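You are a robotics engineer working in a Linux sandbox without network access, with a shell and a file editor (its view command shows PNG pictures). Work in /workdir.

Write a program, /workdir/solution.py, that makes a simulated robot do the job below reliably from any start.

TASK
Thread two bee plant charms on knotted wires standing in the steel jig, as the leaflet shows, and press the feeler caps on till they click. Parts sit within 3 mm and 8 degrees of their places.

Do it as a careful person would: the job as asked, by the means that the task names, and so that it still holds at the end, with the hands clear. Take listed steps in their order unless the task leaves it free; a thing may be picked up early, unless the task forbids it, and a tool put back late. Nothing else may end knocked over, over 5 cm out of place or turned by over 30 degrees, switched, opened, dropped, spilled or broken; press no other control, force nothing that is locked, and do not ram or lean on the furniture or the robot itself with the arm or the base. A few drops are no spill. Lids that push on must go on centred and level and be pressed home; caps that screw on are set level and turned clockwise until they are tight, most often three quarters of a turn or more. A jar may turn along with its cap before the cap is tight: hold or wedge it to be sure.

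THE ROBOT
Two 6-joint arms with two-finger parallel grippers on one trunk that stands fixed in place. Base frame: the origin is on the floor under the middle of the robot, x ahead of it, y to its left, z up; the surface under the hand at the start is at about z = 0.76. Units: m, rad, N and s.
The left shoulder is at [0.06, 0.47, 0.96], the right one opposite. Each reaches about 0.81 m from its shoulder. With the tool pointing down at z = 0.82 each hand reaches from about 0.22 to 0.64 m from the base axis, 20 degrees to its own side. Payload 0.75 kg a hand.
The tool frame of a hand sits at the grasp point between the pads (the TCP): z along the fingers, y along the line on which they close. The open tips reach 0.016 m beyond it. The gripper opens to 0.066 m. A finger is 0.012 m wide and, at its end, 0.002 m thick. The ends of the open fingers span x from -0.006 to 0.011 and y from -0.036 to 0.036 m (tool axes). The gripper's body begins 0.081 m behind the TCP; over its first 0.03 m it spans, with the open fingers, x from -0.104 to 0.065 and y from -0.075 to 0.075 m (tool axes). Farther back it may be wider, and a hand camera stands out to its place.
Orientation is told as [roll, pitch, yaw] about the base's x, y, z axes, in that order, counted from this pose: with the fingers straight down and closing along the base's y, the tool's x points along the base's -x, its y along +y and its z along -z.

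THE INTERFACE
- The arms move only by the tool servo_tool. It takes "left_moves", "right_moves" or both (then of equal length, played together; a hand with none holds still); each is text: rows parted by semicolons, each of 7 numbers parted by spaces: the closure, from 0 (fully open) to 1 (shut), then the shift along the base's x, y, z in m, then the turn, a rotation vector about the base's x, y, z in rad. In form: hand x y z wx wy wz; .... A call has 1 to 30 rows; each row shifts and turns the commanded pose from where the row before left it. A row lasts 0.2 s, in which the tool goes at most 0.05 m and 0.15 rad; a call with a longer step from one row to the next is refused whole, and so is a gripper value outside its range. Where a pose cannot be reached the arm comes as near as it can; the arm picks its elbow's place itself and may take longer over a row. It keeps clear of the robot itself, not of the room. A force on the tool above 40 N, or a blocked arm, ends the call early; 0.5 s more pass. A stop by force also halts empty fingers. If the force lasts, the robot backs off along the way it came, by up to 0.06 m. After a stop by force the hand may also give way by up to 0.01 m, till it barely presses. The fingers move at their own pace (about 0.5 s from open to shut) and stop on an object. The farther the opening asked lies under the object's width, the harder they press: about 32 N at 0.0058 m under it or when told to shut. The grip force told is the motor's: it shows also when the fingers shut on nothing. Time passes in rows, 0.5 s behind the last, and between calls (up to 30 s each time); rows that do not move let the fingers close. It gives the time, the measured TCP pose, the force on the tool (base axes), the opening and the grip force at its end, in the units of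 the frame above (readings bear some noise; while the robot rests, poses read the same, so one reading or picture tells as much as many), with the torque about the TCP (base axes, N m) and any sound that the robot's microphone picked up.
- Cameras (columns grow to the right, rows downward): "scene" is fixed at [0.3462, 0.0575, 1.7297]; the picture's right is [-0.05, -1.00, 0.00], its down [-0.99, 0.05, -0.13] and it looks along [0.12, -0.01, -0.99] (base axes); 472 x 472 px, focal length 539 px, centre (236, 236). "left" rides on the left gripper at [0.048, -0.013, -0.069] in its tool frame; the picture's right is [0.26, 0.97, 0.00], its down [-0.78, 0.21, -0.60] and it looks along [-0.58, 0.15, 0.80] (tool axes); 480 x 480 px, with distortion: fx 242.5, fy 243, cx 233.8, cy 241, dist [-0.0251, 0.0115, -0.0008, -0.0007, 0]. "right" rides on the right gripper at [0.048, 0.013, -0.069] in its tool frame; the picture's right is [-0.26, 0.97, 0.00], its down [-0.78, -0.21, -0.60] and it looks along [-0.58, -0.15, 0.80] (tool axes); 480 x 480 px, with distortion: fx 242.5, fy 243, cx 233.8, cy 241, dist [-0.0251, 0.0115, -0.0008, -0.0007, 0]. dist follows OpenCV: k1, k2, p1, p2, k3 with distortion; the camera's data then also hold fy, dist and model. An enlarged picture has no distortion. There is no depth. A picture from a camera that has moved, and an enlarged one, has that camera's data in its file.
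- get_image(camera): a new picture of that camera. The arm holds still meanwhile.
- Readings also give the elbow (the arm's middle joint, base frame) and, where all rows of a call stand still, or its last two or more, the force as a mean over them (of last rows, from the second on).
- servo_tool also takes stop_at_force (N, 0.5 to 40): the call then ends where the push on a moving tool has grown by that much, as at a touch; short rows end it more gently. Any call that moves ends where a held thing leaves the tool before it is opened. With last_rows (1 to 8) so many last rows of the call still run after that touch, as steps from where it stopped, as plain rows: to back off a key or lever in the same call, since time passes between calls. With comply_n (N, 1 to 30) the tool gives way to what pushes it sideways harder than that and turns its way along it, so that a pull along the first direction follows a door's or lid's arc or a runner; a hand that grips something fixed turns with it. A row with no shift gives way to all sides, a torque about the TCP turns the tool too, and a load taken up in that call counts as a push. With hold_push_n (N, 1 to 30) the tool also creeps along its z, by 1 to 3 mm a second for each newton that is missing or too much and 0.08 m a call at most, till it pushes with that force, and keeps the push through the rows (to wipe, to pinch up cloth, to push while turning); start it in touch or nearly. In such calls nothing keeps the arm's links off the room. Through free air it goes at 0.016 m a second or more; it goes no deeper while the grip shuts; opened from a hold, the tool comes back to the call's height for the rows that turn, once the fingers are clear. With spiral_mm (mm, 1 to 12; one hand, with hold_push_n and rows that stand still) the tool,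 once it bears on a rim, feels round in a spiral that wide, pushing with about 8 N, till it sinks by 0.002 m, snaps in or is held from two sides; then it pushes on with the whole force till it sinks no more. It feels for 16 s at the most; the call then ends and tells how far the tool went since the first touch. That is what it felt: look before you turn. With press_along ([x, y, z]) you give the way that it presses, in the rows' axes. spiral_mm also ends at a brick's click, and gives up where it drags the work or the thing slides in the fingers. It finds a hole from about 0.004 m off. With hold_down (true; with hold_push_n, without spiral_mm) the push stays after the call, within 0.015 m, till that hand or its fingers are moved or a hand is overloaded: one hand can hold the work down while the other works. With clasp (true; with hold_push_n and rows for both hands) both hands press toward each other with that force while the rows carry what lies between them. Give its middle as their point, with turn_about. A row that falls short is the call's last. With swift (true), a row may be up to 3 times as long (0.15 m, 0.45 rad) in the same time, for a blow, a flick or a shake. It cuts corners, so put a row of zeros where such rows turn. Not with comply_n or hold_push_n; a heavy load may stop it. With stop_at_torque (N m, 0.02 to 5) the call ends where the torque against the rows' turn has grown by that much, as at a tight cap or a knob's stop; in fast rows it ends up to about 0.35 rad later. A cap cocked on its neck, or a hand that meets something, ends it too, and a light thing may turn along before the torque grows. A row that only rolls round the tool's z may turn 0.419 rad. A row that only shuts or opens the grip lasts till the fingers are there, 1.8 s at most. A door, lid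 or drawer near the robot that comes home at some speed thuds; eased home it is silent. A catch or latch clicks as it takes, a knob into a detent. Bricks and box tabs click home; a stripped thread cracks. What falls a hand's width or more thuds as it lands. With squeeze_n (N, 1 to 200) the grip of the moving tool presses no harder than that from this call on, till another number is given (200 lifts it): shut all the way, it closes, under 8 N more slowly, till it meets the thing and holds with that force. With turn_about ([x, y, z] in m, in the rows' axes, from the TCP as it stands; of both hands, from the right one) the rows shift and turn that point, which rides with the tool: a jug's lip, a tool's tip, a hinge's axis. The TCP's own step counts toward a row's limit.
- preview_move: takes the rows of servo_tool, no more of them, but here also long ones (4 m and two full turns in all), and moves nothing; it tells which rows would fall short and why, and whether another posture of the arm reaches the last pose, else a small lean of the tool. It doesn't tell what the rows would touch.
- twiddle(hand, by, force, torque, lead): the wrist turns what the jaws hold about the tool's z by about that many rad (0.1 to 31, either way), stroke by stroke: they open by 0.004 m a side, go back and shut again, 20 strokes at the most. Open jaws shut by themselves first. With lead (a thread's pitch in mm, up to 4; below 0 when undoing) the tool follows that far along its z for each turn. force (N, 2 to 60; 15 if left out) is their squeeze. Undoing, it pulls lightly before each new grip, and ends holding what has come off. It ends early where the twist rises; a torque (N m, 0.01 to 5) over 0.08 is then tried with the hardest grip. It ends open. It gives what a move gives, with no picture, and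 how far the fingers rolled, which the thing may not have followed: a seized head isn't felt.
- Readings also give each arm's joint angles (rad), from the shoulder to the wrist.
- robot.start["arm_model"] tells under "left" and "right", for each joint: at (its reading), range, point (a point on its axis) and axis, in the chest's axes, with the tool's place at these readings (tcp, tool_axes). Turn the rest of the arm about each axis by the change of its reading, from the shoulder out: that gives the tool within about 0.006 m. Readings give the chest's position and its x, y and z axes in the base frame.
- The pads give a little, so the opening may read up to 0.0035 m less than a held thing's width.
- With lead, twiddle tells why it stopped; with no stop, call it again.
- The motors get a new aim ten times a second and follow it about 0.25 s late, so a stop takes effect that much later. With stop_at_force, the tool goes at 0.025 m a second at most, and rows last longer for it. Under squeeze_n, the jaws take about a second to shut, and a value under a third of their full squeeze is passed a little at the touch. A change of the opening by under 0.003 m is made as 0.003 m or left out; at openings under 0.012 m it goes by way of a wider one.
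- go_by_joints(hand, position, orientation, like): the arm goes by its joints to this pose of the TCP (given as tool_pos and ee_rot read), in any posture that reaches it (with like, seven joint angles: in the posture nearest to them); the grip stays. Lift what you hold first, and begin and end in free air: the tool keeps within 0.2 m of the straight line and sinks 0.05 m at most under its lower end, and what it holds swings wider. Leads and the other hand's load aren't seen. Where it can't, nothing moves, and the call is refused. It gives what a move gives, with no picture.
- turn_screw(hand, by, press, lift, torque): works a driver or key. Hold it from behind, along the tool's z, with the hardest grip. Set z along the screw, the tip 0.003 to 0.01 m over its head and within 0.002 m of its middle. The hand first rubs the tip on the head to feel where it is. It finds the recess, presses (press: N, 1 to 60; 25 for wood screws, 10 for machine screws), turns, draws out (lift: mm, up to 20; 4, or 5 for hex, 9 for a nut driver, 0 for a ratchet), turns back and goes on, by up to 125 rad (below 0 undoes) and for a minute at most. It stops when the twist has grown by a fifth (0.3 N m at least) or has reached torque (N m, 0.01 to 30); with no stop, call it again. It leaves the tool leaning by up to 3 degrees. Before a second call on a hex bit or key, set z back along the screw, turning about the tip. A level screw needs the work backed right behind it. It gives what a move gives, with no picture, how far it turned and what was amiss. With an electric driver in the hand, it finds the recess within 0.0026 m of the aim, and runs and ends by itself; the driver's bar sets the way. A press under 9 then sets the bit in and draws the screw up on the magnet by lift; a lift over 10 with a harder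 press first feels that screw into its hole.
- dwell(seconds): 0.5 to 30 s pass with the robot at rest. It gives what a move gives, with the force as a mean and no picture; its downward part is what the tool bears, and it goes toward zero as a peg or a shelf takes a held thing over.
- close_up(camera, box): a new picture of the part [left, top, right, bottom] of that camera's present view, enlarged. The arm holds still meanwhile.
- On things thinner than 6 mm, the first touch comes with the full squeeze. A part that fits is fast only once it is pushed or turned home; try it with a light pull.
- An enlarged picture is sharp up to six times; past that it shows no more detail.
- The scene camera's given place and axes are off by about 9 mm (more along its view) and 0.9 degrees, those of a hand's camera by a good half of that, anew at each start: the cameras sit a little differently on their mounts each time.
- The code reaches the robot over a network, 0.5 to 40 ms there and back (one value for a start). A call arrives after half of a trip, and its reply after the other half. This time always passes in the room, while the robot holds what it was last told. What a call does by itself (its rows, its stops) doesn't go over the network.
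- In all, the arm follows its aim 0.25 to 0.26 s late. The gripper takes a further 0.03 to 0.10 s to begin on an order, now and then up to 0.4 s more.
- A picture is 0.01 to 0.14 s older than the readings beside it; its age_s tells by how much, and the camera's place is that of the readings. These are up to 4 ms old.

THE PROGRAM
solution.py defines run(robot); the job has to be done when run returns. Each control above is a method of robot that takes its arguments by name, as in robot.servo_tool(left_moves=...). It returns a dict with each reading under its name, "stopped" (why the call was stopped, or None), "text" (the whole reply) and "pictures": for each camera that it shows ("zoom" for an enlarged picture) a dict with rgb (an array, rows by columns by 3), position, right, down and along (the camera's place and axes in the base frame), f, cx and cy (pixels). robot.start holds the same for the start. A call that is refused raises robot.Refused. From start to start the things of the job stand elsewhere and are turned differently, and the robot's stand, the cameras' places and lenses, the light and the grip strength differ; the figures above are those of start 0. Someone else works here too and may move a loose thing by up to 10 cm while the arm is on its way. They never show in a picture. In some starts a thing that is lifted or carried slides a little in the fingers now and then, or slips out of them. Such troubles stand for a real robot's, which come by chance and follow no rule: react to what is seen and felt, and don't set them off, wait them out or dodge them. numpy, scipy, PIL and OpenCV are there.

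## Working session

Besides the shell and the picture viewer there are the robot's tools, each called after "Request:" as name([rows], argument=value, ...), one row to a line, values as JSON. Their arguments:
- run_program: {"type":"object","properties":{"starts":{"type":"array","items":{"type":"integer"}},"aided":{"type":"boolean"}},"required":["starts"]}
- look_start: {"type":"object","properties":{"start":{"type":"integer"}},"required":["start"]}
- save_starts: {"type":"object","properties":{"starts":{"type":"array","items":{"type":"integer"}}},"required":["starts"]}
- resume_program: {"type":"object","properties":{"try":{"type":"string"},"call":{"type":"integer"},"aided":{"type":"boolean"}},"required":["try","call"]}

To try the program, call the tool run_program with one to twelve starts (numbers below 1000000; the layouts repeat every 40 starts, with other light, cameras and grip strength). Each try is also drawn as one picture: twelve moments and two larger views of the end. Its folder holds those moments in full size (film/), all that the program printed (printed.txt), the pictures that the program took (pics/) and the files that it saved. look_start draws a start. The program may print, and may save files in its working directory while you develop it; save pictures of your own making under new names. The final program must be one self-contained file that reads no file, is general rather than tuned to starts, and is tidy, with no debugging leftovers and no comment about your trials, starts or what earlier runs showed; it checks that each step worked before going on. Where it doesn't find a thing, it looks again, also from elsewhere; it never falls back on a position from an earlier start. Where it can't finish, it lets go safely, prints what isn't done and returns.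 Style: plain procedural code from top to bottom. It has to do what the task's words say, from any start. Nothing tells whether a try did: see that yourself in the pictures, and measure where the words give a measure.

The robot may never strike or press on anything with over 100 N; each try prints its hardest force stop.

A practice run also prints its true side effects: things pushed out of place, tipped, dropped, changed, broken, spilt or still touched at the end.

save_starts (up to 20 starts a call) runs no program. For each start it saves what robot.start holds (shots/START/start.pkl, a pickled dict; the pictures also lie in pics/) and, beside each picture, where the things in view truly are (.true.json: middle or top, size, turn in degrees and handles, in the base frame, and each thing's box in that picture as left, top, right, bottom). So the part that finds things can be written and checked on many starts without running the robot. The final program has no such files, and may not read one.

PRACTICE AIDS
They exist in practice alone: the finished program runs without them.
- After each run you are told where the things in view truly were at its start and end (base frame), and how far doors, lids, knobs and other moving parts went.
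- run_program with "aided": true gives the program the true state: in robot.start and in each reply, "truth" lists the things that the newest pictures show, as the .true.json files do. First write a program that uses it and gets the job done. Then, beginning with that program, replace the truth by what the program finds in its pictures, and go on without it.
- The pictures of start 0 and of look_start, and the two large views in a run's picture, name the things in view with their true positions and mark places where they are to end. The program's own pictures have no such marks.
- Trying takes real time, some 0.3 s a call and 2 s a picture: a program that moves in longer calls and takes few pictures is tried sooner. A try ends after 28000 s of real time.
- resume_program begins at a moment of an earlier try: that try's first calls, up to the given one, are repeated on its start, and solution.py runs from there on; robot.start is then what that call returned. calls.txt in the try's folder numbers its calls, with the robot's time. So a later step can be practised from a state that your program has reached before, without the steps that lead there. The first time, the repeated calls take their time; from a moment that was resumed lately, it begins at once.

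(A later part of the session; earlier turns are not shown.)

```bash
cd /workdir; cat src/20_camera.py src/25_shapes.py; nproc; free -g
```

```text
# ---------------------------------------------------------------- pictures

def camera_frame(picture):
    left, _, right = np.linalg.svd(np.array([picture["right"], picture["down"], picture["along"]]).T)
    return frame(left @ right, np.array(picture["position"]) * 1e3)


def make_view(picture, pose):
    return dict(rgb=np.asarray(picture["rgb"], np.float32), pose=pose, f=picture["f"],
                centre=np.array([picture["cx"], picture["cy"]]) - 0.5)


def camera_pose(hand):
    return tool_pose(hand) @ ARM[hand]["mount"]


def project(view, points):
    local = carry(inverse(view["pose"]), points)
    return local[..., :2] / np.maximum(local[..., 2:], 1) * view["f"] + view["centre"]


def rays(view, pixels):
    """World directions through pixels, scaled to a depth of one."""
    flat = (np.asarray(pixels, float) - view["centre"]) / view["f"]
    return np.concatenate([flat, np.ones_like(flat[..., :1])], -1) @ view["pose"][:3, :3].T


def look(camera, at=None, span=60.0, slack=0.5):
    """An undistorted picture: the whole view, or about span mm across around a world point.

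    Its slack is how many mm things may show aside from where the camera's pose puts them.
    """
    whole = STATE["robot"].start["pictures"][camera]
    size, pose = whole["rgb"].shape[0], camera_pose(camera)
    middle, half = np.full(2, size / 2), size / 2
    if at is not None:
        local = carry(inverse(pose), at)
        half = np.clip(span / 2 / max(local[2], 1) * whole["f"], size / 12, size / 2)
        middle = np.clip(project(make_view(whole, pose), at), half, size - half)
    box = [float(edge) for edge in np.r_[middle - half, middle + half]]
    view = make_view(STATE["robot"].close_up(camera=camera, box=box)["pictures"]["zoom"], pose)
    view.update(camera=camera, slack=slack, slopes=tone_slopes(view["rgb"], 1.1),
                arms={hand: (ARM[hand]["joints"], ARM[hand]["opening"]) for hand in HANDS})
    keep(view)  #DEV
    return view


def sample(image, pixels):
    """Interpolates a grey or colour image; the border goes on outside it."""
    flat = np.float32(pixels).reshape(-1, pixels.shape[-2] if pixels.ndim > 2 else 1, 2)
    values = cv2.remap(image, flat, None, cv2.INTER_LINEAR, borderMode=cv2.BORDER_REPLICATE)
    return values.reshape(pixels.shape[:-1] + image.shape[2:])


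def in_picture(view, pixels, border=3):
    return ((pixels > border) & (pixels < len(view["rgb"]) - 1 - border)).all(-1)


def peak(scores, places):
    """Place and height of the highest score in each row, between the samples."""
    index, row = scores[:, 1:-1].argmax(1) + 1, np.arange(len(scores))
    before, top, after = scores[row, index - 1], scores[row, index], scores[row, index + 1]
    bend = np.clip((before - after) / (2 * (before - 2 * top + after) - 1e-9), -1, 1)
    return places[index] + bend * (places[1] - places[0]), top


def pixel_slopes(view, points, normals):
    """How many pixels each point moves along its picture normal for 1 mm along each world axis."""
    local = carry(inverse(view["pose"]), points)
    inward = -(normals * local[:, :2]).sum(1, keepdims=True) / local[:, 2:]
    return np.hstack([normals, inward]) @ view["pose"][:3, :3].T * view["f"] / local[:, 2:]


# ---------------------------------------------------------------- the board, and calibration on it

TABLE_HEIGHT = 760.0
CALIBRATION_POSES = (
    (-130, 90, 250, -10, 0, 0), (-120, 130, 190, -5, 35, 0), (-150, 40, 180, -20, 15, 35), (-40, 190, 185, -85, 30, -10),
    (-110, 220, 200, -60, -10, -30), (20, 120, 230, -50, 35, 130), (10, 90, 230, -35, 35, -130), (-60, 60, 190, -50, 25, 10))


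def blueness(view):
    return cv2.GaussianBlur(view["rgb"][..., 2] - view["rgb"][..., 0], (0, 0), 0.7)


def find_board(pictures):
    """Rough pose of the board in the base frame, from its blue mat."""
    grid = np.stack(np.meshgrid(np.arange(200, 850, 5.0), np.arange(-500, 500, 5.0), [TABLE_HEIGHT + MAT_TOP]), -1)[:, :, 0]
    votes = np.zeros(grid.shape[:2], np.float32)
    for camera, picture in pictures.items():
        view = make_view(picture, camera_frame(picture))
        pixels = project(view, grid)
        blue, bright = sample(blueness(view), pixels) > 25, sample(view["rgb"].max(2), pixels) > 70
        votes += np.where(blue, 1, -0.5 * bright) * in_picture(view, pixels) * (1 if camera == "scene" else 0.3)
    best = (-np.inf, None)
    for yaw in np.radians(np.arange(-40, 41, 2)):
        local = np.abs(carry(spin(2, -yaw), grid[:91, :91] - grid[45, 45])[..., :2]) - MAT
        mat = np.where(local.max(-1) < 0, 1, -1.0 * (local.max(-1) < 25)).astype(np.float32)
        fit = cv2.filter2D(votes, -1, mat, borderType=cv2.BORDER_CONSTANT)
        if fit.max() > best[0]:
            place = grid[np.unravel_index(fit.argmax(), fit.shape)]
            best = (fit.max(), shift(place - MAT_TOP * UP) @ spin(2, yaw))
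    return best[1]


def board_edges():
    """Points on the edges of the mat and of the jig's top: place, direction, way to the blue side, on the mat."""
    rows = []
    for pose, half, height, way in ((np.eye(4), MAT, MAT_TOP, -1), (STATE["jig"], JIG, JIG_TOP, 1)):
        for across in (0, 1):
            out, along = pose[:3, across], pose[:3, 1 - across]
            for side in (-1, 1):
                for run in np.arange(2, 2 * half[1 - across], 4.5) - half[1 - across]:
                    place = carry(pose, height * UP) + out * side * half[across] + along * run
                    rows.append(np.r_[place, along, out * side * way, way < 0])
    rows = np.array(rows)
    return rows[:, :3], rows[:, 3:6], rows[:, 6:9], rows[:, 9] > 0


def rising_edge(image, usable, pixels, normals, reach):
    places = np.arange(-reach - 1.5, reach + 1.6, 0.5)
    line = pixels[:, None] + places[:, None] * normals[:, None]
    values = sample(image, line)
    rise = (values[:, 4:] - values[:, :-4]) * (in_picture(dict(rgb=image), line) & (sample(usable, line) > 0.9))[:, 2:-2]
    return peak(rise, places[2:-2])


def fit_board(view, reaches):
    """Camera pose from the board's edges, a matrix that whitens its error, and how many points fit; None if too few do."""
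    view, start = dict(view), view["pose"]
    points, along, to_blue, on_mat = board_edges()
    blue, not_red = blueness(view), cv2.GaussianBlur(-view["rgb"][..., 0], (0, 0), 0.5)
    dark = (cv2.GaussianBlur(view["rgb"].max(2), (0, 0), 1) < 62) & (blue < 12)
    usable = 1 - cv2.dilate(np.float32(dark), np.ones((7, 7)))
    for reach in reaches:
        pixels = project(view, points)
        normals = unit(project(view, points + along * 0.1) - pixels)[:, ::-1] * [-1, 1]
        normals *= np.sign(((project(view, points + to_blue * 0.1) - pixels) * normals).sum(1))[:, None]
        gap, rise = rising_edge(blue, usable, pixels, normals, reach)
        good = (rise > np.where(on_mat, 35, 14)) & (on_mat | (reach < 15))
        good &= carry(inverse(view["pose"]), points)[:, 2] > 20
        if reach <= 3:
            sharper, rise = rising_edge(not_red, usable, pixels, normals, reach)
            good, gap = good & (rise > 10) & (np.abs(sharper - gap) < 1.2), sharper
        if good.sum() < 40:
            return None
        seen, normals = (pixels + gap[:, None] * normals)[good], normals[good]
        for slack in (3, 3, 1, 1, 1, 1):
            miss = ((seen - project(view, points[good])) * normals).sum(1)
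            slopes = pixel_slopes(view, points[good], normals)
            rows = -np.hstack([np.cross(points[good] - view["pose"][:3, 3], slopes), slopes])
            scale = max(0.4, 0.15 * reach) * slack
            weight = 1 / (1 + (miss / scale) ** 2) ** 2
            prior = np.diag(np.repeat([0.08, 15.0], 3) ** -2) * scale ** 2 * (10 if reach > 5 else 0.1)
            normal = rows.T @ (rows * weight[:, None]) + prior
            pull = rows.T @ (weight * miss) - prior @ twist_between(start, view["pose"])
            view["pose"] = nudged(view["pose"], np.linalg.solve(normal, pull))
    fitting = np.abs(miss) < 0.8
    if fitting.sum() < 40 or fitting.mean() < 0.7:
        return None
    covariance = np.linalg.inv(normal) * 0.8 ** 2 + np.diag(np.repeat([1.5e-3, 0.4], 3) ** 2)
    return view["pose"], np.linalg.inv(np.linalg.cholesky(covariance)), fitting.sum()


def search_board(view):
    """Like fit_board(), for a camera that may be some centimetres from where it is thought to be."""
    fits = [fit_board(dict(view, pose=shift([x, y, 0]) @ view["pose"]), (30, 20, 12, 6, 3, 2)) for x in (0, -25, 25) for y in (0, -40, 40)]
    fits = [fit for fit in fits if fit]
    return next((fit for fit in fits if fit[2] > max(other[2] for other in fits) - 8), None)


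def calibrate(hand, sightings, drawn_base, drawn_mount, pad_seen=None):
    """Fits joint offsets, the arm's base and the camera's mount to sightings: joints and a fit of the board."""
    spread = np.r_[0.03, 0.03, 0.03, 0.05, 0.05, 0.08, 0.01, 0.01, 0.04, 20, 20, 6, 0.008, 0.008, 0.008, 5, 5, 5]
    joints = np.array([sighting[0] for sighting in sightings])
    shoulder = shift(SHOULDER * [1, SIDE[hand], 1])

    def misses(scaled):
        values = scaled * spread
        ARM[hand].update(offsets=values[:6], mount=nudged(drawn_mount, values[12:]),
                         base=nudged(drawn_base @ shoulder, values[6:12]) @ inverse(shoulder))
        cameras = tool_pose(hand, joints) @ ARM[hand]["mount"]
        pad = np.zeros(3) if pad_seen is None else (carry(ARM[hand]["mount"], pad_seen) - PAD) / [0.15, 0.05, 0.25]
        return np.array([whiten @ twist_between(camera, seen) for camera, (_, seen, whiten, _) in zip(cameras, sightings)]
                        + [np.r_[pad, 0, 0, 0]])

    scaled, trust = np.zeros(18), np.ones((len(sightings) + 1, 1))
    for _ in range(6):
        miss = misses(scaled)
        rows = np.array([((misses(scaled + step) - miss) * trust).ravel() for step in np.eye(18) * 1e-4]).T / 1e-4
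        scaled -= np.linalg.solve(rows.T @ rows + np.eye(18), rows.T @ (miss * trust).ravel() + scaled)
        trust = 1 / np.sqrt(1 + (length(misses(scaled))[:, None] / 5) ** 2)
    return length(misses(scaled))[:-1]


def find_pad(hand, views):
    """Where the middle of the pads lies in the camera's frame, from the outline of the fingers."""
    SHAPES["fingers"] = fingers_shape(ARM[hand]["opening"])
    aloft = shift(600 * UP)
    copies = [dict(view, pose=aloft @ ARM[hand]["mount"], arms={}, slack=0.01) for view in views]
    fit = refine("fingers", aloft @ shift(PAD), copies, (0.002, 0.002, 0.002, 2, 2, 2), reaches=(2.5, 2.5, 1.5, 1, 0.7, 0.7))
    log("pad", hand, fit["pose"][:3, 3] - 600 * UP - PAD, round(fit["score"], 2))  #DEV
    return carry(inverse(copies[0]["pose"]), fit["pose"][:3, 3])


def calibrate_arm(hand):
    """Looks at the board from several postures and fits the arm's true geometry. Returns the views."""
    drawn, views, sightings = (ARM[hand]["base"], ARM[hand]["mount"]), [], []
    shape_fingers(hand, 66)
    for row in CALIBRATION_POSES:
        if not travel(hand, posture(hand, *row)):
            log("calibration pose left out", hand, row)  #DEV
            continue
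        views.append(look(hand))
        fit = search_board(views[-1]) if len(sightings) < 4 else fit_board(views[-1], (12, 6, 3, 2))
        if fit:
            sightings.append((ARM[hand]["joints"], *fit))
            calibrate(hand, sightings, *drawn)
    sightings = []
    for view in views:
        view["pose"] = tool_pose(hand, view["arms"][hand][0]) @ ARM[hand]["mount"]
        fit = fit_board(view, (12, 6, 3, 2))
        if fit:
            sightings.append((view["arms"][hand][0], *fit))
            view["pose"] = fit[0]
    miss = calibrate(hand, sightings, *drawn, find_pad(hand, views)) if sightings else np.zeros(0)
    log("calibrated", hand, len(views), miss.round(1), (ARM[hand]["offsets"] * 1e3).round(0), twist_between(drawn[1], ARM[hand]["mount"]) * [1e3, 1e3, 1e3, 1, 1, 1])  #DEV
    return views if (miss < 8).sum() >= 4 else None


def calibrate_arms():
    """Calibrates both arms on the board. Returns their views, or None if it isn't seen well enough."""
    for _ in range(3):
        for hand in HANDS * 2:
            park(hand)
        base, views = inverse(find_board(STATE["robot"].get_image(camera="scene")["pictures"])), []
        log("board", base[:3, 3], "was", ARM["left"]["base"][:3, 3])  #DEV
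        for hand in HANDS:
            park(OTHER[hand])
            ARM[hand]["base"] = base
            views.append(calibrate_arm(hand))
            base = ARM[hand]["base"]
        log("shoulders", shoulder_of("left"), shoulder_of("right"))  #DEV
        if all(views) and abs(length(shoulder_of("left") - shoulder_of("right")) - 2 * SHOULDER[1]) < 15:
            return views[0] + views[1]
    return None


def wake(robot):
    """Takes the first readings and a first guess at where the board and the cameras are."""
    STATE.clear()
    STATE.update(robot=robot, things=[], capped=[], heard="", jig=shift([*JIG_MIDDLE, 0]), table=np.eye(4))
    pictures = robot.start["pictures"]
    base = inverse(find_board(pictures))
    for hand in HANDS:
        ARM[hand] = dict(base=base, offsets=np.zeros(6), closure=0.0, held=None, sweep=[], play=PLAY.copy(),
                         unsure=np.array([np.diag([0, (share * play) ** 2]) for play, share in zip(PLAY, (0.3, 0.1, 0.1, 0.2, 0.15, 0.2))]))
    take_readings(robot.start)
    for hand in HANDS:
        settle_aim(hand)
        ARM[hand]["mount"] = inverse(links(hand, ARM[hand]["joints"])[2]) @ camera_frame(pictures[hand])


# ---------------------------------------------------------------- places to look from

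def effort(hand, joints):
    """How far postures are from the present one, with a surcharge near the ends of the joints' ranges."""
    room = np.minimum(joints - JOINT_LOW, JOINT_HIGH - joints)
    return np.abs(joints - ARM[hand]["joints"]) @ [1, 1, 1, 0.4, 0.5, 0.3] + 8 * np.maximum(0.2 - room, 0).sum(-1)


def viewpoints(hand, at, size, distances, elevations, count=14000):
    """Random free postures from which neither arm hides a thing of some size from a hand's camera, and the cameras' places."""
    arm, other, draw = ARM[hand], ARM[OTHER[hand]], lambda low, high: RNG.uniform(low, high, count)
    distance, aside = draw(*distances), np.radians(draw(-4, 42))
    sight = shift(at) @ spin(2, draw(-np.pi, np.pi)) @ spin(1, np.radians(90 + draw(*elevations)))
    tools = (sight @ shift(-np.outer(distance, UP)) @ spin(2, RNG.vonmises(0, 1.0, count)) @ spin(1, aside)
             @ shift(-arm["mount"][:3, 3]))
    joints = joints_for(hand, tools)
    fingers = np.array(finger_balls(arm["opening"]))
    offsets = fingers[:, :3] - arm["mount"][:3, 3]
    toward = np.c_[-np.sin(aside), np.zeros(count), np.cos(aside)]
    ahead, local = toward @ offsets.T, toward @ arm["mount"][:3, :3]
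    off_line = np.sqrt(np.maximum(length(offsets) ** 2 - ahead ** 2, 0)) - fingers[:, 3]
    usable = ~np.isnan(joints[:, 0]) & (off_line > ahead / distance[:, None] * size / 2).all(1)
    usable &= np.arctan(np.abs(local[:, :2]).max(1) / local[:, 2]) + 0.65 * size / distance < 0.76
    joints, cameras = joints[usable], (tools[usable] @ arm["mount"])[:, :3, 3]
    if len(joints):
        centres, radii = arm_balls(OTHER[hand], other["joints"], other["opening"])
        line = at + (cameras - at)[:, None] * np.linspace(0.15, 0.9, 16)[:, None]
        usable = gaps(line, np.zeros(1), boxes(centres[radii > 9], 0, radii[radii > 9])).min(1) > 5
        usable &= clearance(hand, joints, arm["opening"], obstacles(hand)) > 12
        joints, cameras = joints[usable], cameras[usable]
    return joints, cameras


def place_camera(hand, marks, size, distances, elevations, dislike, without):
    """Brings a hand's camera to where it sees some world points. dislike() is a cost for the side that it looks from."""
    at, other = marks.mean(0), OTHER[hand]
    shape_fingers(hand, 66)
    joints, cameras = viewpoints(hand, at, size, distances, elevations)
    cost = 0.25 * effort(hand, joints) + length(cameras - at) / 100 + dislike(unit(cameras - at))
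    solids = screens(dict(camera=hand, arms={other: (ARM[other]["joints"], ARM[other]["opening"])}), without)
    choices = np.argsort(cost)[:500]
    cost = cost[choices] + [6 * hidden(cameras[choice], marks, solids).any(1).mean() for choice in choices]
    return any(travel(hand, joints[choice]) for choice in choices[np.argsort(cost)[:24:6]])


# ---------------------------------------------------------------- the parts' shapes

ORDER = ("wire", "tail", "body", "collar", "wings", "head", "cap")
ROUND = ORDER[:4]  # parts that may sit at any turn about the wire
# Height of each part's origin in the finished charm.
SEATS = dict(wire=135.3, tail=73.4, body=89.4, collar=104.3, wings=112.3, head=122.3, cap=133.6)
# Each part has its own frame: origin in the middle of its bead, z along the hole. The finished
# charm has every part's axes parallel to the world's. Profiles list (z, radius) from the bottom up.
PROFILES = {
    "tail": ((-5, 2.3), (-4.15, 3.3), (-2.45, 4.7), (-0.75, 5.5), (0.9, 5.95), (3.35, 6.0), (5, 4.45)),
    "body": ((-11, 2.85), (-10, 4.15), (-8, 5.35), (-4.95, 6.5), (-3.15, 6.9), (0, 7.07), (2.1, 6.95), (4.45, 6.65),
             (8, 5.35), (10, 4.15), (11, 2.85)),
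    "collar": ((-3.9, 3.6), (-3.3, 5.4), (-2, 6.35), (0, 6.75), (2, 6.35), (3.3, 5.4), (3.9, 3.6)),
    "wings": ((-4.05, 3.9), (-3.55, 4.5), (3.55, 4.5), (4.05, 3.9)),
    "head": ((-6.03, 2.6), (-5.7, 3.8), (-5, 4.9), (-3.5, 6.08), (-1.8, 6.63), (0, 6.76), (1.8, 6.63), (3.5, 6.08),
             (5, 4.9), (5.7, 3.8), (6.03, 2.6)),
    "cap": ((-5.25, 3.96), (-3.7, 5.47), (3.3, 5.47), (5.25, 3.45)),
}
BLADE = np.array([(4.65, -1.9), (4.65, 2.5), (12.3, 8.9), (18.3, 11.8), (24.95, 10.35), (27.55, 4.55), (24.75, -2.25),
                  (18.3, -5.8), (10.45, -5.4)])
FEELER = np.array([7.5, 16.3])
MOUTH = 1.87  # radius of a hole at the bead's face
HOLES, COUNTERSINK = (35.0, -35.0), 2.6  # the holes lie along the jig's y
WIRE, KNOT = 121.0, (-71.8, -66.9)  # the wire's frame lies at its top
# How an outline's inside differs from its outside in (brightness, warmth); zeros stand for any way.
DARK, LIGHT, WARM, COLD, ANY = (-1.0, 0.3), (1.0, 0.0), (0.0, 0.8), (-0.7, -0.3), (0.0, 0.0)


def turned(profile, count=36):
    angles = np.linspace(0, 2 * np.pi, count, endpoint=False)
    return np.vstack([np.c_[radius * np.cos(angles), radius * np.sin(angles), np.full(count, z)] for z, radius in profile])


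def ball(centre, radius, count=20):
    return centre + turned([(radius * np.sin(a), radius * np.cos(a)) for a in np.linspace(-1.4, 1.4, count // 2)], count)


def planes_of(points, margin=0.0):
    """The faces of a convex solid as rows (outward normal, offset), moved outward by a margin."""
    return np.unique(ConvexHull(points).equations.round(2), axis=0) - [0, 0, 0, margin]


def blade(side, inset, thickness):
    sides = unit(np.roll(BLADE, -1, 0) - BLADE)
    corners = BLADE + inset * (sides - np.roll(sides, 1, 0)) / np.abs(np.linalg.det(np.stack([sides, np.roll(sides, 1, 0)], 1)))[:, None]
    return np.array([(x, y * side, z) for y, z in corners for x in (-thickness / 2, thickness / 2)])


def make_shape(kind):
    """A part as convex pieces with their contrasts and weights, the solids that hide things, and balls that fill it."""
    if kind == "wire":
        knot = [(z, 2.7) for z in KNOT]
        return dict(pieces=[(turned([(0, 0.7), (-WIRE, 0.7)], 12), ANY, 1), (turned(knot), ANY, 1)], solids=[planes_of(turned(knot, 12))],
                    balls=np.array([(0, 0, z, 1.5) for z in np.linspace(-WIRE + 1.5, 0, 21)] + [(0, 0, np.mean(KNOT), 3.5)]))
    if kind == "jig":
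        top = np.array([(x * JIG[0], y * JIG[1], JIG_TOP) for x in (-1, 1) for y in (-1, 1)])
        pieces = [(top, ANY, 1)] + [(turned([(JIG_TOP, COUNTERSINK)]) + [0, y, 0], ANY, 2) for y in HOLES]
        return dict(pieces=pieces, solids=[], balls=np.c_[top * 0.6 + 0.4 * JIG_TOP * UP, np.full(4, 25)])
    profile = np.array(PROFILES[kind])
    (bottom, _), (top, _), radius = profile[0], profile[-1], profile[:, 1].max()
    pieces = [(turned(profile), dict(tail=DARK, head=DARK, wings=ANY).get(kind, WARM), 1)]
    pieces += [(turned([(z, MOUTH)], 24), ANY, 2) for z in (bottom, top)[:1 if kind == "cap" else 2]]
    solids = [planes_of(turned(profile, 12), -0.05)]
    balls = [(0, 0, z, min(radius, top)) for z in np.unique([min(bottom + radius, 0), 0, max(top - radius, 0)])]
    if radius > top + 1:
        balls += [(*place, top) for place in turned([(0, radius - top)], 6)]
    if kind in ("tail", "wings", "cap"):
        pieces += [(turned([crease]), ANY, 0.6) for crease in dict(tail=profile[-2:], wings=profile[::3], cap=profile)[kind]]
    if kind == "body":
        bands = ((0, 4, WARM), (3, 5, COLD), (4, 7, WARM), (6, 8, COLD), (7, 11, WARM))
        pieces[:1] = [(turned(profile[first:last]), contrast, 1) for first, last, contrast in bands]
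    for side in (1, -1):
        if kind == "head":
            pieces.append((carry(spin(2, np.pi + side * 0.48) @ shift([6.85, 0, 0.9]) @ spin(1, np.pi / 2 - 0.1),
                                 turned([(0, 1.57), (0.4, 1.0)], 12)), LIGHT, 3))
        if kind == "cap":
            pieces.append((ball(np.r_[0, FEELER * [side, 1]], 1.5), DARK, 2))
            solids.append(planes_of(ball(np.r_[0, FEELER * [side, 1]], 1.4, 8)))
            balls += [(0, side * y, z, size) for y, z, size in ((1.6, 6.5, 1), (2.3, 9, 1), (3.3, 11.5, 1), (5, 14, 1), (*FEELER, 1.7))]
        if kind == "wings":
            pieces += [(blade(side, 0, 0.5), DARK, 0.6), (blade(side, 0.85, 0.02), LIGHT, 0.6)]
            solids.append(planes_of(blade(side, 1.1, 0.04)))
            balls += [(0, side * y, z, 1.5) for y, z in np.vstack([BLADE, (BLADE + np.roll(BLADE, 1, 0)) / 2, BLADE / 2 + [8, 1.5]]) * 0.94 + [1, 0.2]]
    return dict(pieces=pieces, solids=solids, balls=np.array(balls, float))


SHAPES = {kind: make_shape(kind) for kind in (*PROFILES, "wire", "jig")}


def load_balls(kind, pose):
    balls = SHAPES[kind]["balls"]
    return np.c_[carry(pose, balls[:, :3]), balls[:, 3]]


def thing_boxes(thing):
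    balls = load_balls(thing["kind"], thing["pose"])
    return boxes(balls[:, :3], 0, balls[:, 3] + thing.get("doubt", 0))


def finger_points(opening, side, depths):
    sections = [(depth, finger_section(depth, opening)) for depth in depths]
    return np.array([(x, side * y, TIP - depth) for depth, (low, high, inner, outer) in sections
                     for x in (low, high) for y in (inner, outer)])


def fingers_shape(opening):
    fingers = [finger_points(opening, side, (0, 34)) - PAD for side in (1, -1)]
    return dict(pieces=[(points, DARK, 1) for points in fingers], solids=[planes_of(points, -0.1) for points in fingers],
                balls=np.array([(0, side * opening / 2, -10, 12) for side in (1, -1)]))


def moved_planes(pose, planes):
    normals = planes[:, :3] @ pose[:3, :3].T
    return np.c_[normals, planes[:, 3] - normals @ pose[:3, 3]]


def screens(view, without=()):
    """The solids that may hide something in a view: bench, fingers and parts."""
    found = [np.c_[np.vstack([np.eye(3), -np.eye(3)]), np.r_[-box[:3], box[:3]] - np.tile(box[3:6], 2)] for box in bench()[1:5]]
    found[1][2, 3] += 0.5  # so that the jig doesn't hide its own top
    for hand, (joints, opening) in view["arms"].items():
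        own = hand == view["camera"]
        tool = view["pose"] @ inverse(ARM[hand]["mount"]) if own else tool_pose(hand, joints)
        found += [moved_planes(tool, planes_of(finger_points(opening, side, depths), 0.25 if own else 0.7))
                  for side in (1, -1) for depths in ((0, 34), (34, 55, 85))]
    for thing in STATE["things"]:
        if all(thing is not skip for skip in without):
            found += [moved_planes(thing["pose"], planes) for planes in SHAPES[thing["kind"]]["solids"]]
    return found


def hidden(eye, points, solids):
    """Which points lie behind or in a solid, seen from the eye; one column for each solid."""
    planes, firsts = np.float32(np.vstack(solids)), np.cumsum([0] + [len(planes) for planes in solids[:-1]])
    start, end = planes @ np.float32([*eye, 1]), np.float32(points) @ planes[:, :3].T + planes[:, 3]
    share = start / (start - end + 1e-9)
    enter = np.maximum.reduceat(np.where(start > 0, np.where(end < 0, share, 2), 0), firsts, 1)
    return enter < np.minimum.reduceat(np.where((start <= 0) & (end > 0), share, 1), firsts, 1)


2
               total        used        free      shared  buff/cache   available
Mem:               3           0           3           0           0           3
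Swap:              0           0           0
```

```bash
cd /workdir; cat dev/L.sh; grep -n "=====\|reseat\|regripped\|inspect head\|eyes\|inspect wings\|inspect cap\|thread \|home\|END" runs/029_start11/log.txt | awk -F: '{print $0}' | tail -110 | cut -c1-190
```

```text
#!/bin/bash
# L.sh run start [v0 v1] : brief log ; F=1 for full
f=/workdir/runs/$(printf %03d $1)_start$2/log.txt
pat="glide\|KEYS\|^[a-z]"
[ -z "$F" ] && pat="$pat\|refit\|aligned\|kept\|withdraw\|  wire \|  jig \|options\|   press\|candidate\|direct\|at grip\|eyes\|  home\|  shut\|   drag"
grep -v "$pat" $f | awk -v a=${3:-0} -v b=${4:-9999} '{v=substr($2,2)+0; if (v>=a && v<=b) print}' | sed 's/  */ /g; s/\[ /[/g; s/ \]/]/g' | cut -c1-${W:-150}
510:1241.9 v144   home [ 10.68  34.07 101.39] yaw -0.7 tilt 0.4 [-1.0, 1.1, 1.4]
519:1266.6 v146 ===== body 1 159
555:1329.6 v151 thread body left 1 156 tool z [ 0.84 -0.36 -0.41] x [-0.37  0.17 -0.91]
592:1374.8 v157   home [  8.25 -36.96 101.99] yaw 154.6 tilt 0.5 [-0.4, 0.4, 1.0]
605:1403.6 v159 ===== collar 0 167
653:1495.9 v169 thread collar left 0 0 tool z [ 0.68  0.1  -0.73] x [-0.71 -0.16 -0.69]
681:1537.4 v175   home [  9.97  33.73 116.89] yaw -0.8 tilt 0.3 [0.1, -0.9, 2.0]
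694:1568.8 v177 ===== collar 1 176
721:1612.9 v182 thread collar right 1 0 tool z [ 0.66  0.03 -0.75] x [-0.75  0.03 -0.66]
756:1655.3 v188   home [  7.39 -37.09 115.87] yaw -0.8 tilt 4.1 [0.5, 1.5, 2.1]
768:1685.0 v190 ===== wings 0 183
796:1735.7 v195 thread wings left 1 0 tool z [-0.02 -0.39 -0.92] x [ 0.    0.92 -0.39]
831:1777.9 v201   home [  7.73 -36.22 114.14] yaw -1.7 tilt 1.9 [-0.5, -0.4, 2.6]
842:1803.6 v203 inspect wings [  6.29 -36.4  111.55] yaw -0.9 tilt 2.1 0.76 [0.86 0.63] 164 [26.  0.  8.  0.  7. 28. 34. 34. 27.]
843:1803.6 v203 ===== wings 1 202
872:1866.1 v208 thread wings left 0 0 tool z [ 0.99 -0.16 -0.02] x [-0.16 -0.99  0.03]
893:1972.5 v221 thread wings left 0 0 tool z [ 0.99 -0.15 -0.01] x [-0.15 -0.99  0.02]
924:2085.8 v233 inspect wings [-29.56 247.07   5.6 ] yaw 164.6 tilt 90.4 0.86 [0.9  0.81] 234 [30.  9.  5.  7.  6. 45. 45. 44. 44.]
952:2131.8 v238 thread wings left 0 180 tool z [ 0.99 -0.14 -0.01] x [-0.14 -0.99  0.02]
986:2172.4 v244   home [ 10.6   34.69 114.72] yaw 179.7 tilt 0.5 [0.6, 0.5, 0.6]
993:2198.8 v246 inspect wings [ 11.35  32.94 111.67] yaw -0.4 tilt 0.8 0.84 [0.87 0.79] 194 [13.  0.  5.  0.  5. 47. 42. 42. 39.]
994:2198.8 v246 ===== head 0 248
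1024:2255.1 v251 thread head right 1 0 tool z [ 0.21  0.45 -0.87] x [-0.32 -0.81 -0.49]
1055:2299.8 v257   home [  7.97 -36.92 121.82] yaw -0.9 tilt 1.0 [-6.1, -5.1, 0.4]
1066:2323.3 v259 inspect head [  7.6  -38.7  121.54] yaw -2.8 tilt 2.3 0.84 [0.89 0.76] 125 [49.  0. 14. 37. 25.]
1067:2323.3 v259 ===== head 1 266
1095:2371.1 v264 thread head right 0 0 tool z [ 0.26  0.67 -0.7 ] x [-0.24 -0.65 -0.72]
1129:2411.8 v270   home [ 10.62  33.03 124.68] yaw -1.0 tilt 0.7 [-3.3, -3.9, 1.0]
1141:2439.4 v272 inspect head [ 11.82  33.1  121.53] yaw 5.0 tilt 1.0 0.86 [0.93 0.77] 127 [46.  0. 16. 37. 28.]
1142:2439.4 v272 reseat head is turned by 6 degrees 2.0210993377437478e-13
1170:2461.4 v275   regripped [ 12.01  31.82 121.65] yaw -6.6 tilt 1.4
1173:2464.1 v275   home [  9.88  33.21 121.63] yaw -0.4 tilt 1.4 [6.0, -3.7, -0.3]
1181:2482.4 v277 inspect head [ 11.74  33.9  121.65] yaw 10.3 tilt 1.0 0.86 [0.9 0.8] 123 [45.  0. 16. 26. 35.]
1182:2482.4 v277 reseat head is turned by 11 degrees 2.0210993377437478e-13
1209:2505.8 v280   regripped [ 10.8   33.73 121.82] yaw 22.2 tilt 0.9
1212:2509.2 v280   home [ 10.32  34.8  123.71] yaw -0.6 tilt 1.0 [-5.7, 3.5, -0.8]
1220:2528.0 v282 inspect head [  8.44  36.41 121.88] yaw -80.2 tilt 1.3 0.78 [0.75 0.79] 92 [42.  0. 16. 23. 12.]
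1221:2532.2 v283   eyes [  8.48  36.36 121.94] yaw -81.6 tilt 2.3 0.82 [63.  0. 24. 40. 31.]
1222:2532.2 v283 reseat head is turned by -81 degrees 2.0210993377437478e-13
1278:2579.5 v287   regripped [  9.44  36.72 122.02] yaw -82.0 tilt 1.8
1282:2584.4 v287   home [  8.11  34.42 124.74] yaw -41.6 tilt 1.6 [-5.9, 4.7, 0.1]
1289:2599.2 v289 inspect head [  7.86  34.94 122.14] yaw -41.2 tilt 1.8 0.77 [0.76 0.76] 105 [49.  0. 13. 23. 20.]
1290:2599.2 v289 ===== cap 0 291
1326:2711.8 v299 inspect cap [ -74.27 -260.23    6.5 ] yaw 168.2 tilt 105.4 0.85 [0.87 0.82] 140 [49.  9. 10. 14.  8.  5. 23. 22.]
1327:2727.2 v301 inspect cap [-91.33 -63.96   6.22] yaw 19.0 tilt 78.2 0.81 [0.79 0.82] 131 [44. 10.  6.  7. 13.  8. 23. 20.]
1362:2774.4 v306 thread cap right 1 0 tool z [ 0.96 -0.01 -0.27] x [-0.27 -0.01 -0.96]
1401:2827.2 v312   home [ 10.88 -37.22 134.27] yaw -0.6 tilt 1.1 [1.6, 1.1, -0.3]
1411:2855.8 v314 inspect cap [ 11.89 -38.25 134.06] yaw -0.4 tilt 1.2 0.87 [0.84 0.88] 126 [43.  0.  6. 10.  8.  8. 25. 25.]
1412:2855.8 v314 ===== cap 1 334
1444:2979.9 v323 inspect cap [-108.2   -60.58    5.78] yaw -156.7 tilt 78.5 0.86 [0.85 0.86] 145 [49. 10.  6.  8. 14.  6. 26. 27.]
1476:3033.9 v328 thread cap left 0 -180 tool z [ 0.3  -0.94 -0.14] x [-0.04  0.13 -0.99]
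1509:3072.6 v334   home [ 10.89  37.02 134.21] yaw 179.7 tilt 0.4 [-0.7, -0.7, 0.3]
1519:3111.7 v336 inspect cap [ 11.3   36.55 134.47] yaw -0.7 tilt 1.6 0.88 [0.86 0.89] 129 [45.  0.  5. 10.  9.  9. 26. 26.]
1520:3123.5 v338 inspect cap [ 11.65 -39.05 134.11] yaw 178.9 tilt 1.7 0.87 [0.86 0.85] 125 [43.  0.  6.  9.  8.  8. 25. 26.]
1521:3133.1 v340 inspect cap [ 11.64  37.25 134.1 ] yaw -0.5 tilt 1.5 0.86 [0.86 0.85] 127 [44.  0.  6. 10.  8.  9. 25. 26.]
1522:3147.3 v342 inspect wings [ 10.65 -38.05 111.75] yaw 178.7 tilt 1.8 0.89 [0.9  0.86] 199 [11.  0. 13.  0.  3. 40. 38. 49. 44.]
1523:3163.3 v344 inspect wings [ 10.58  36.67 111.56] yaw -175.7 tilt 1.6 0.88 [0.89 0.86] 194 [13.  0. 16.  0.  7. 35. 33. 47. 43.]
1524:3177.6 v346 inspect head [ 11.54 -38.14 121.41] yaw -2.3 tilt 2.0 0.86 [0.91 0.79] 118 [41.  0. 16. 35. 26.]
1525:3189.7 v348 inspect head [ 11.42  36.82 121.5 ] yaw -39.9 tilt 2.1 0.82 [0.85 0.75] 90 [42.  0. 14. 29.  5.]
1526:3198.3 v349   eyes [ 11.18  36.76 121.5 ] yaw -40.2 tilt 2.1 0.83 [61.  0. 18. 38. 23.]
1527:3198.3 v349 reseat head is turned by -40 degrees 2.0210993377437478e-13
1572:3238.0 v353   regripped [  9.06  36.27 121.68] yaw -40.4 tilt 1.5
1575:3242.1 v353   home [  9.57  35.   122.97] yaw -0.8 tilt 1.9 [-1.3, 2.4, -1.7]
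1586:3263.0 v355 inspect head [  9.36  35.67 121.78] yaw -0.3 tilt 1.9 0.86 [0.88 0.83] 114 [43.  0.  9. 26. 35.]
1587:3272.9 v357 inspect cap [ 11.14 -39.28 134.25] yaw 179.1 tilt 1.8 0.88 [0.88 0.86] 128 [44.  0.  6.  9.  9.  8. 26. 26.]
1588:3283.9 v359 inspect cap [  9.7   36.2  134.56] yaw -179.4 tilt 1.3 0.87 [0.86 0.87] 133 [43.  0.  3. 11. 14. 10. 25. 27.]
1589:3293.4 v361 inspect wings [ 10.66 -38.28 111.7 ] yaw -0.5 tilt 2.1 0.92 [0.92 0.91] 200 [14.  0.  0.  0.  4. 45. 42. 51. 45.]
1590:3308.2 v363 inspect wings [  9.78  35.47 111.78] yaw 9.1 tilt 1.6 0.87 [0.92 0.69] 134 [15.  0.  0.  1.  5. 35. 30. 25. 23.]
1591:3308.2 v363 reseat wings is turned by 10 degrees 0.04917688635033657
1623:3340.1 v366   regripped [ 11.18  33.12 111.43] yaw 12.0 tilt 0.8
1626:3345.2 v366   home [ 10.61  33.28 115.87] yaw -0.4 tilt 0.7 [-6.6, 4.6, -0.9]
1635:3370.4 v368 inspect wings [ 11.65  32.8  111.8 ] yaw 5.6 tilt 1.0 0.9 [0.9  0.88] 169 [10.  0.  3.  1.  1. 44. 40. 36. 33.]
1636:3393.7 v370 inspect head [ 10.71 -38.9  121.81] yaw -2.9 tilt 1.2 0.85 [0.91 0.79] 121 [45.  0. 16. 36. 24.]
1637:3406.8 v372 inspect head [ 12.87  33.17 121.76] yaw -21.0 tilt 1.0 0.85 [0.78 0.89] 121 [43.  0. 18. 38. 22.]
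1638:3406.8 v372 reseat head is turned by -20 degrees 2.0210993377437478e-13
1669:3437.1 v375   regripped [ 11.33  32.31 122.35] yaw -21.2 tilt 1.6
1672:3440.9 v375   home [  9.49  33.23 122.54] yaw -0.6 tilt 0.7 [1.1, -0.9, -0.2]
1680:3469.8 v377 inspect head [  9.17  33.43 121.81] yaw 0.6 tilt 1.7 0.84 [0.84 0.82] 115 [41.  0. 13. 31. 29.]
1681:3479.9 v379 inspect cap [ 11.03 -38.82 134.68] yaw 179.6 tilt 1.7 0.87 [0.84 0.89] 139 [44.  0.  3. 11. 14. 11. 29. 28.]
1682:3494.3 v381 inspect cap [ 10.    33.99 134.47] yaw 173.8 tilt 1.7 0.87 [0.87 0.86] 126 [44.  0.  5.  9.  8.  9. 26. 25.]
1683:3507.0 v383 inspect wings [ 11.02 -38.4  111.86] yaw -1.1 tilt 1.8 0.91 [0.91 0.9 ] 197 [15.  0.  0.  1.  3. 46. 43. 46. 43.]
1684:3524.0 v385 inspect wings [  9.43  33.96 112.75] yaw 10.0 tilt 2.3 0.84 [0.92 0.63] 137 [21.  0.  0.  4.  0. 31. 40. 21. 20.]
1685:3524.0 v385 reseat wings is turned by 11 degrees 0.030017495649303783
1737:3569.9 v389   regripped [  9.85  32.63 112.34] yaw 9.9 tilt 0.4
1740:3574.7 v389   home [  9.21  33.52 112.81] yaw -0.3 tilt 0.4 [-1.7, 1.4, 0.5]
1750:3597.4 v391 inspect wings [  9.54  34.27 111.67] yaw 7.0 tilt 1.9 0.9 [0.91 0.86] 191 [14.  0.  5.  3.  4. 46. 42. 38. 38.]
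1751:3597.4 v391 reseat wings is turned by 8 degrees 0.17684936942564242
1791:3636.0 v395   regripped [  9.54  33.59 111.42] yaw 7.2 tilt 1.3
1793:3639.6 v395   home [  9.33  34.07 111.9 ] yaw -0.6 tilt 1.1 [-6.2, 5.2, -0.1]
1803:3664.4 v397 inspect wings [ 11.18  37.51 111.97] yaw -178.4 tilt 1.6 0.88 [0.91 0.84] 194 [15.  0. 10.  4.  3. 33. 30. 52. 47.]
1804:3680.8 v399 inspect head [ 10.95 -38.59 121.23] yaw -3.0 tilt 1.8 0.86 [0.91 0.77] 115 [42.  0.  9. 36. 27.]
1805:3691.5 v401 inspect head [ 10.86  37.43 121.61] yaw -22.3 tilt 2.1 0.81 [0.78 0.82] 111 [42.  0. 16. 31. 22.]
1806:3691.5 v401 reseat head is turned by -22 degrees 2.0210993377437478e-13
1837:3721.6 v404   regripped [ 10.1   36.02 122.16] yaw -25.1 tilt 7.7
1840:3725.1 v404   home [ 10.63  33.87 123.32] yaw -0.7 tilt 7.6 [1.1, 0.4, -0.8]
1850:3746.7 v406 inspect head [ 10.26  35.56 121.69] yaw 3.2 tilt 2.8 0.86 [0.82 0.87] 111 [41.  0. 10. 30. 30.]
1851:3751.8 v406 END wire [ 11.77  36.57 135.23] yaw 0.1 tilt 2.0
1852:3751.8 v406 END tail [10.5  34.85 73.37] yaw 6.8 tilt 2.0
1853:3751.8 v406 END body [10.82 35.3  89.36] yaw 0.5 tilt 2.0
1854:3751.8 v406 END collar [ 11.13  35.71 104.25] yaw -0.0 tilt 2.0
1855:3751.8 v406 END wings [ 11.18  37.51 111.97] yaw -178.4 tilt 1.6
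1856:3751.8 v406 END head [ 10.26  35.56 121.69] yaw 3.2 tilt 2.8
1857:3751.8 v406 END cap [ 10.    33.99 134.47] yaw 173.8 tilt 1.7
1858:3751.8 v406 END wire [ 11.15 -36.98 135.27] yaw -0.6 tilt 1.2
1859:3751.8 v406 END tail [  9.84 -36.68  73.39] yaw -4.2 tilt 1.2
1860:3751.8 v406 END body [ 10.18 -36.76  89.39] yaw 1.9 tilt 1.2
1861:3751.8 v406 END collar [ 10.5  -36.83 104.28] yaw -0.3 tilt 1.2
1862:3751.8 v406 END wings [ 11.02 -38.4  111.86] yaw -1.1 tilt 1.8
1863:3751.8 v406 END head [ 10.95 -38.59 121.23] yaw -3.0 tilt 1.8
1864:3751.8 v406 END cap [ 11.03 -38.82 134.68] yaw 179.6 tilt 1.7
```

```bash
cd /workdir; sed -n 1142,1222p runs/029_start11/log.txt | grep -v glide | cut -c1-200; cd dev; python dv.py 29 11 "range(270,285)" 0.85 320
```

```text
2439.4 v272 reseat head is turned by 6 degrees 2.0210993377437478e-13
2439.4 v272 grasp head left [ 11.82  33.1  121.53] yaw 5.0 tilt 1.0 width 13 open 22 cost 0.0 tool z [-0.22 -0.44 -0.87] x [-0.36 -0.79  0.49]
2445.4 v273   refit head [ 11.34  32.2  121.77] yaw 5.1 tilt 0.9 [ 0.19 -0.47  0.07 -0.48 -0.89  0.24] [0.7] 44
2456.9 v274   refit head [ 11.41  31.98 121.4 ] yaw 5.0 tilt 1.1 [ 0.23 -0.14 -0.12  0.09 -0.23 -0.13] [0.7] 44
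2459.9 v274   at grip [ 0.47 -0.38 -1.  ] [-1.6, 1.8, 0.5]
2461.4 v274   shut 12.5 11.9
2461.4 v275   refit head [ 11.98  31.79 121.7 ] yaw -42.2 tilt 2.9 [ -2.77   2.38 -12.67   0.56  -0.18   0.19] [0.7] 38
2461.4 v275   refit head [ 12.04  31.83 121.61] yaw -17.5 tilt 0.9 [-1.59  0.74  0.43  0.62 -0.15  0.09] [0.7] 41
2461.4 v275   refit head [ 12.01  31.82 121.65] yaw -6.6 tilt 1.4 [-2.31  0.64 -0.1   0.59 -0.15  0.13] [0.72] 41
2461.4 v275   refit head [ 11.91  31.83 121.62] yaw 4.5 tilt 1.6 [-2.23  1.1  -0.41  0.48 -0.14  0.1 ] [0.72] 37
2461.4 v275   refit head [ 11.98  31.83 121.7 ] yaw 16.1 tilt 1.1 [-2.    0.57 -0.29  0.56 -0.15  0.18] [0.67] 35
2461.4 v275   refit head [ 11.98  31.79 121.84] yaw 27.5 tilt 1.1 [-0.02 -0.16 -0.38  0.55 -0.19  0.32] [0.65] 36
2461.4 v275   refit head [ 11.96  31.7  121.75] yaw 40.0 tilt 0.9 [-0.22 -0.26  0.6   0.54 -0.28  0.23] [0.68] 41
2461.4 v275   regripped [ 12.01  31.82 121.65] yaw -6.6 tilt 1.4
2464.1 v275   home [  9.88  33.21 121.63] yaw -0.4 tilt 1.4 [6.0, -3.7, -0.3]
2465.2 v275   withdraw [0.17 0.36 0.92] [ 4.79  4.72  4.76  4.88  6.14  8.99 10.92 15.   15.  ]
2482.4 v277 inspect head [ 11.74  33.9  121.65] yaw 10.3 tilt 1.0 0.86 [0.9 0.8] 123 [45.  0. 16. 26. 35.]
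2482.4 v277 reseat head is turned by 11 degrees 2.0210993377437478e-13
2482.4 v277 grasp head left [ 11.74  33.9  121.65] yaw 10.3 tilt 1.0 width 13 open 22 cost 0.0 tool z [-0.15 -0.22 -0.96] x [-0.5  -0.82  0.26]
2491.8 v278   refit head [ 11.63  33.2  121.28] yaw 12.0 tilt 3.2 [-0.49  2.13  1.74 -0.11 -0.7  -0.36] [0.76] 50
2500.6 v279   refit head [ 11.43  33.04 121.2 ] yaw 11.9 tilt 1.6 [-0.19 -1.65 -0.05 -0.19 -0.12 -0.32] [0.76] 50
2504.5 v279   at grip [ 0.34  0.03 -1.16] [2.3, -1.8, 1.5]
2505.8 v279   shut 12.9 15.0
2505.8 v280   refit head [ 10.81  33.7  121.86] yaw -22.4 tilt 0.6 [ 0.08 -1.03  0.01 -0.63  0.73  0.38] [0.7] 40
2505.8 v280   refit head [ 10.91  33.69 121.77] yaw -10.5 tilt 0.9 [-0.3  -1.79  0.49 -0.53  0.72  0.29] [0.71] 40
2505.8 v280   refit head [ 10.83  33.74 121.79] yaw 4.6 tilt 0.5 [ 0.09 -1.67  4.11 -0.61  0.76  0.31] [0.75] 43
2505.8 v280   refit head [ 10.79  33.74 121.85] yaw 11.6 tilt 1.1 [-0.02 -0.55 -0.32 -0.65  0.77  0.37] [0.75] 46
2505.8 v280   refit head [ 10.8   33.73 121.82] yaw 22.2 tilt 0.9 [-0.09 -0.78 -1.2  -0.64  0.76  0.34] [0.74] 48
2505.8 v280   refit head [ 10.84  33.72 121.83] yaw 35.1 tilt 0.6 [-0.05 -1.28  0.3  -0.6   0.75  0.35] [0.72] 46
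2505.8 v280   refit head [ 10.97  33.84 121.48] yaw 46.9 tilt 0.7 [ 0.11 -2.13  0.55 -0.47  0.87 -0.01] [0.68] 41
2505.8 v280   regripped [ 10.8   33.73 121.82] yaw 22.2 tilt 0.9
2509.2 v280   home [ 10.32  34.8  123.71] yaw -0.6 tilt 1.0 [-5.7, 3.5, -0.8]
2510.3 v280   withdraw [-0.91  0.02  0.42] [ 0.14  0.13  1.03 -0.06  0.25 -0.45  2.29  8.26 15.  ]
2528.0 v282 inspect head [  8.44  36.41 121.88] yaw -80.2 tilt 1.3 0.78 [0.75 0.79] 92 [42.  0. 16. 23. 12.]
2532.2 v283   eyes [  8.48  36.36 121.94] yaw -81.6 tilt 2.3 0.82 [63.  0. 24. 40. 31.]
2532.2 v283 reseat head is turned by -81 degrees 2.0210993377437478e-13
```

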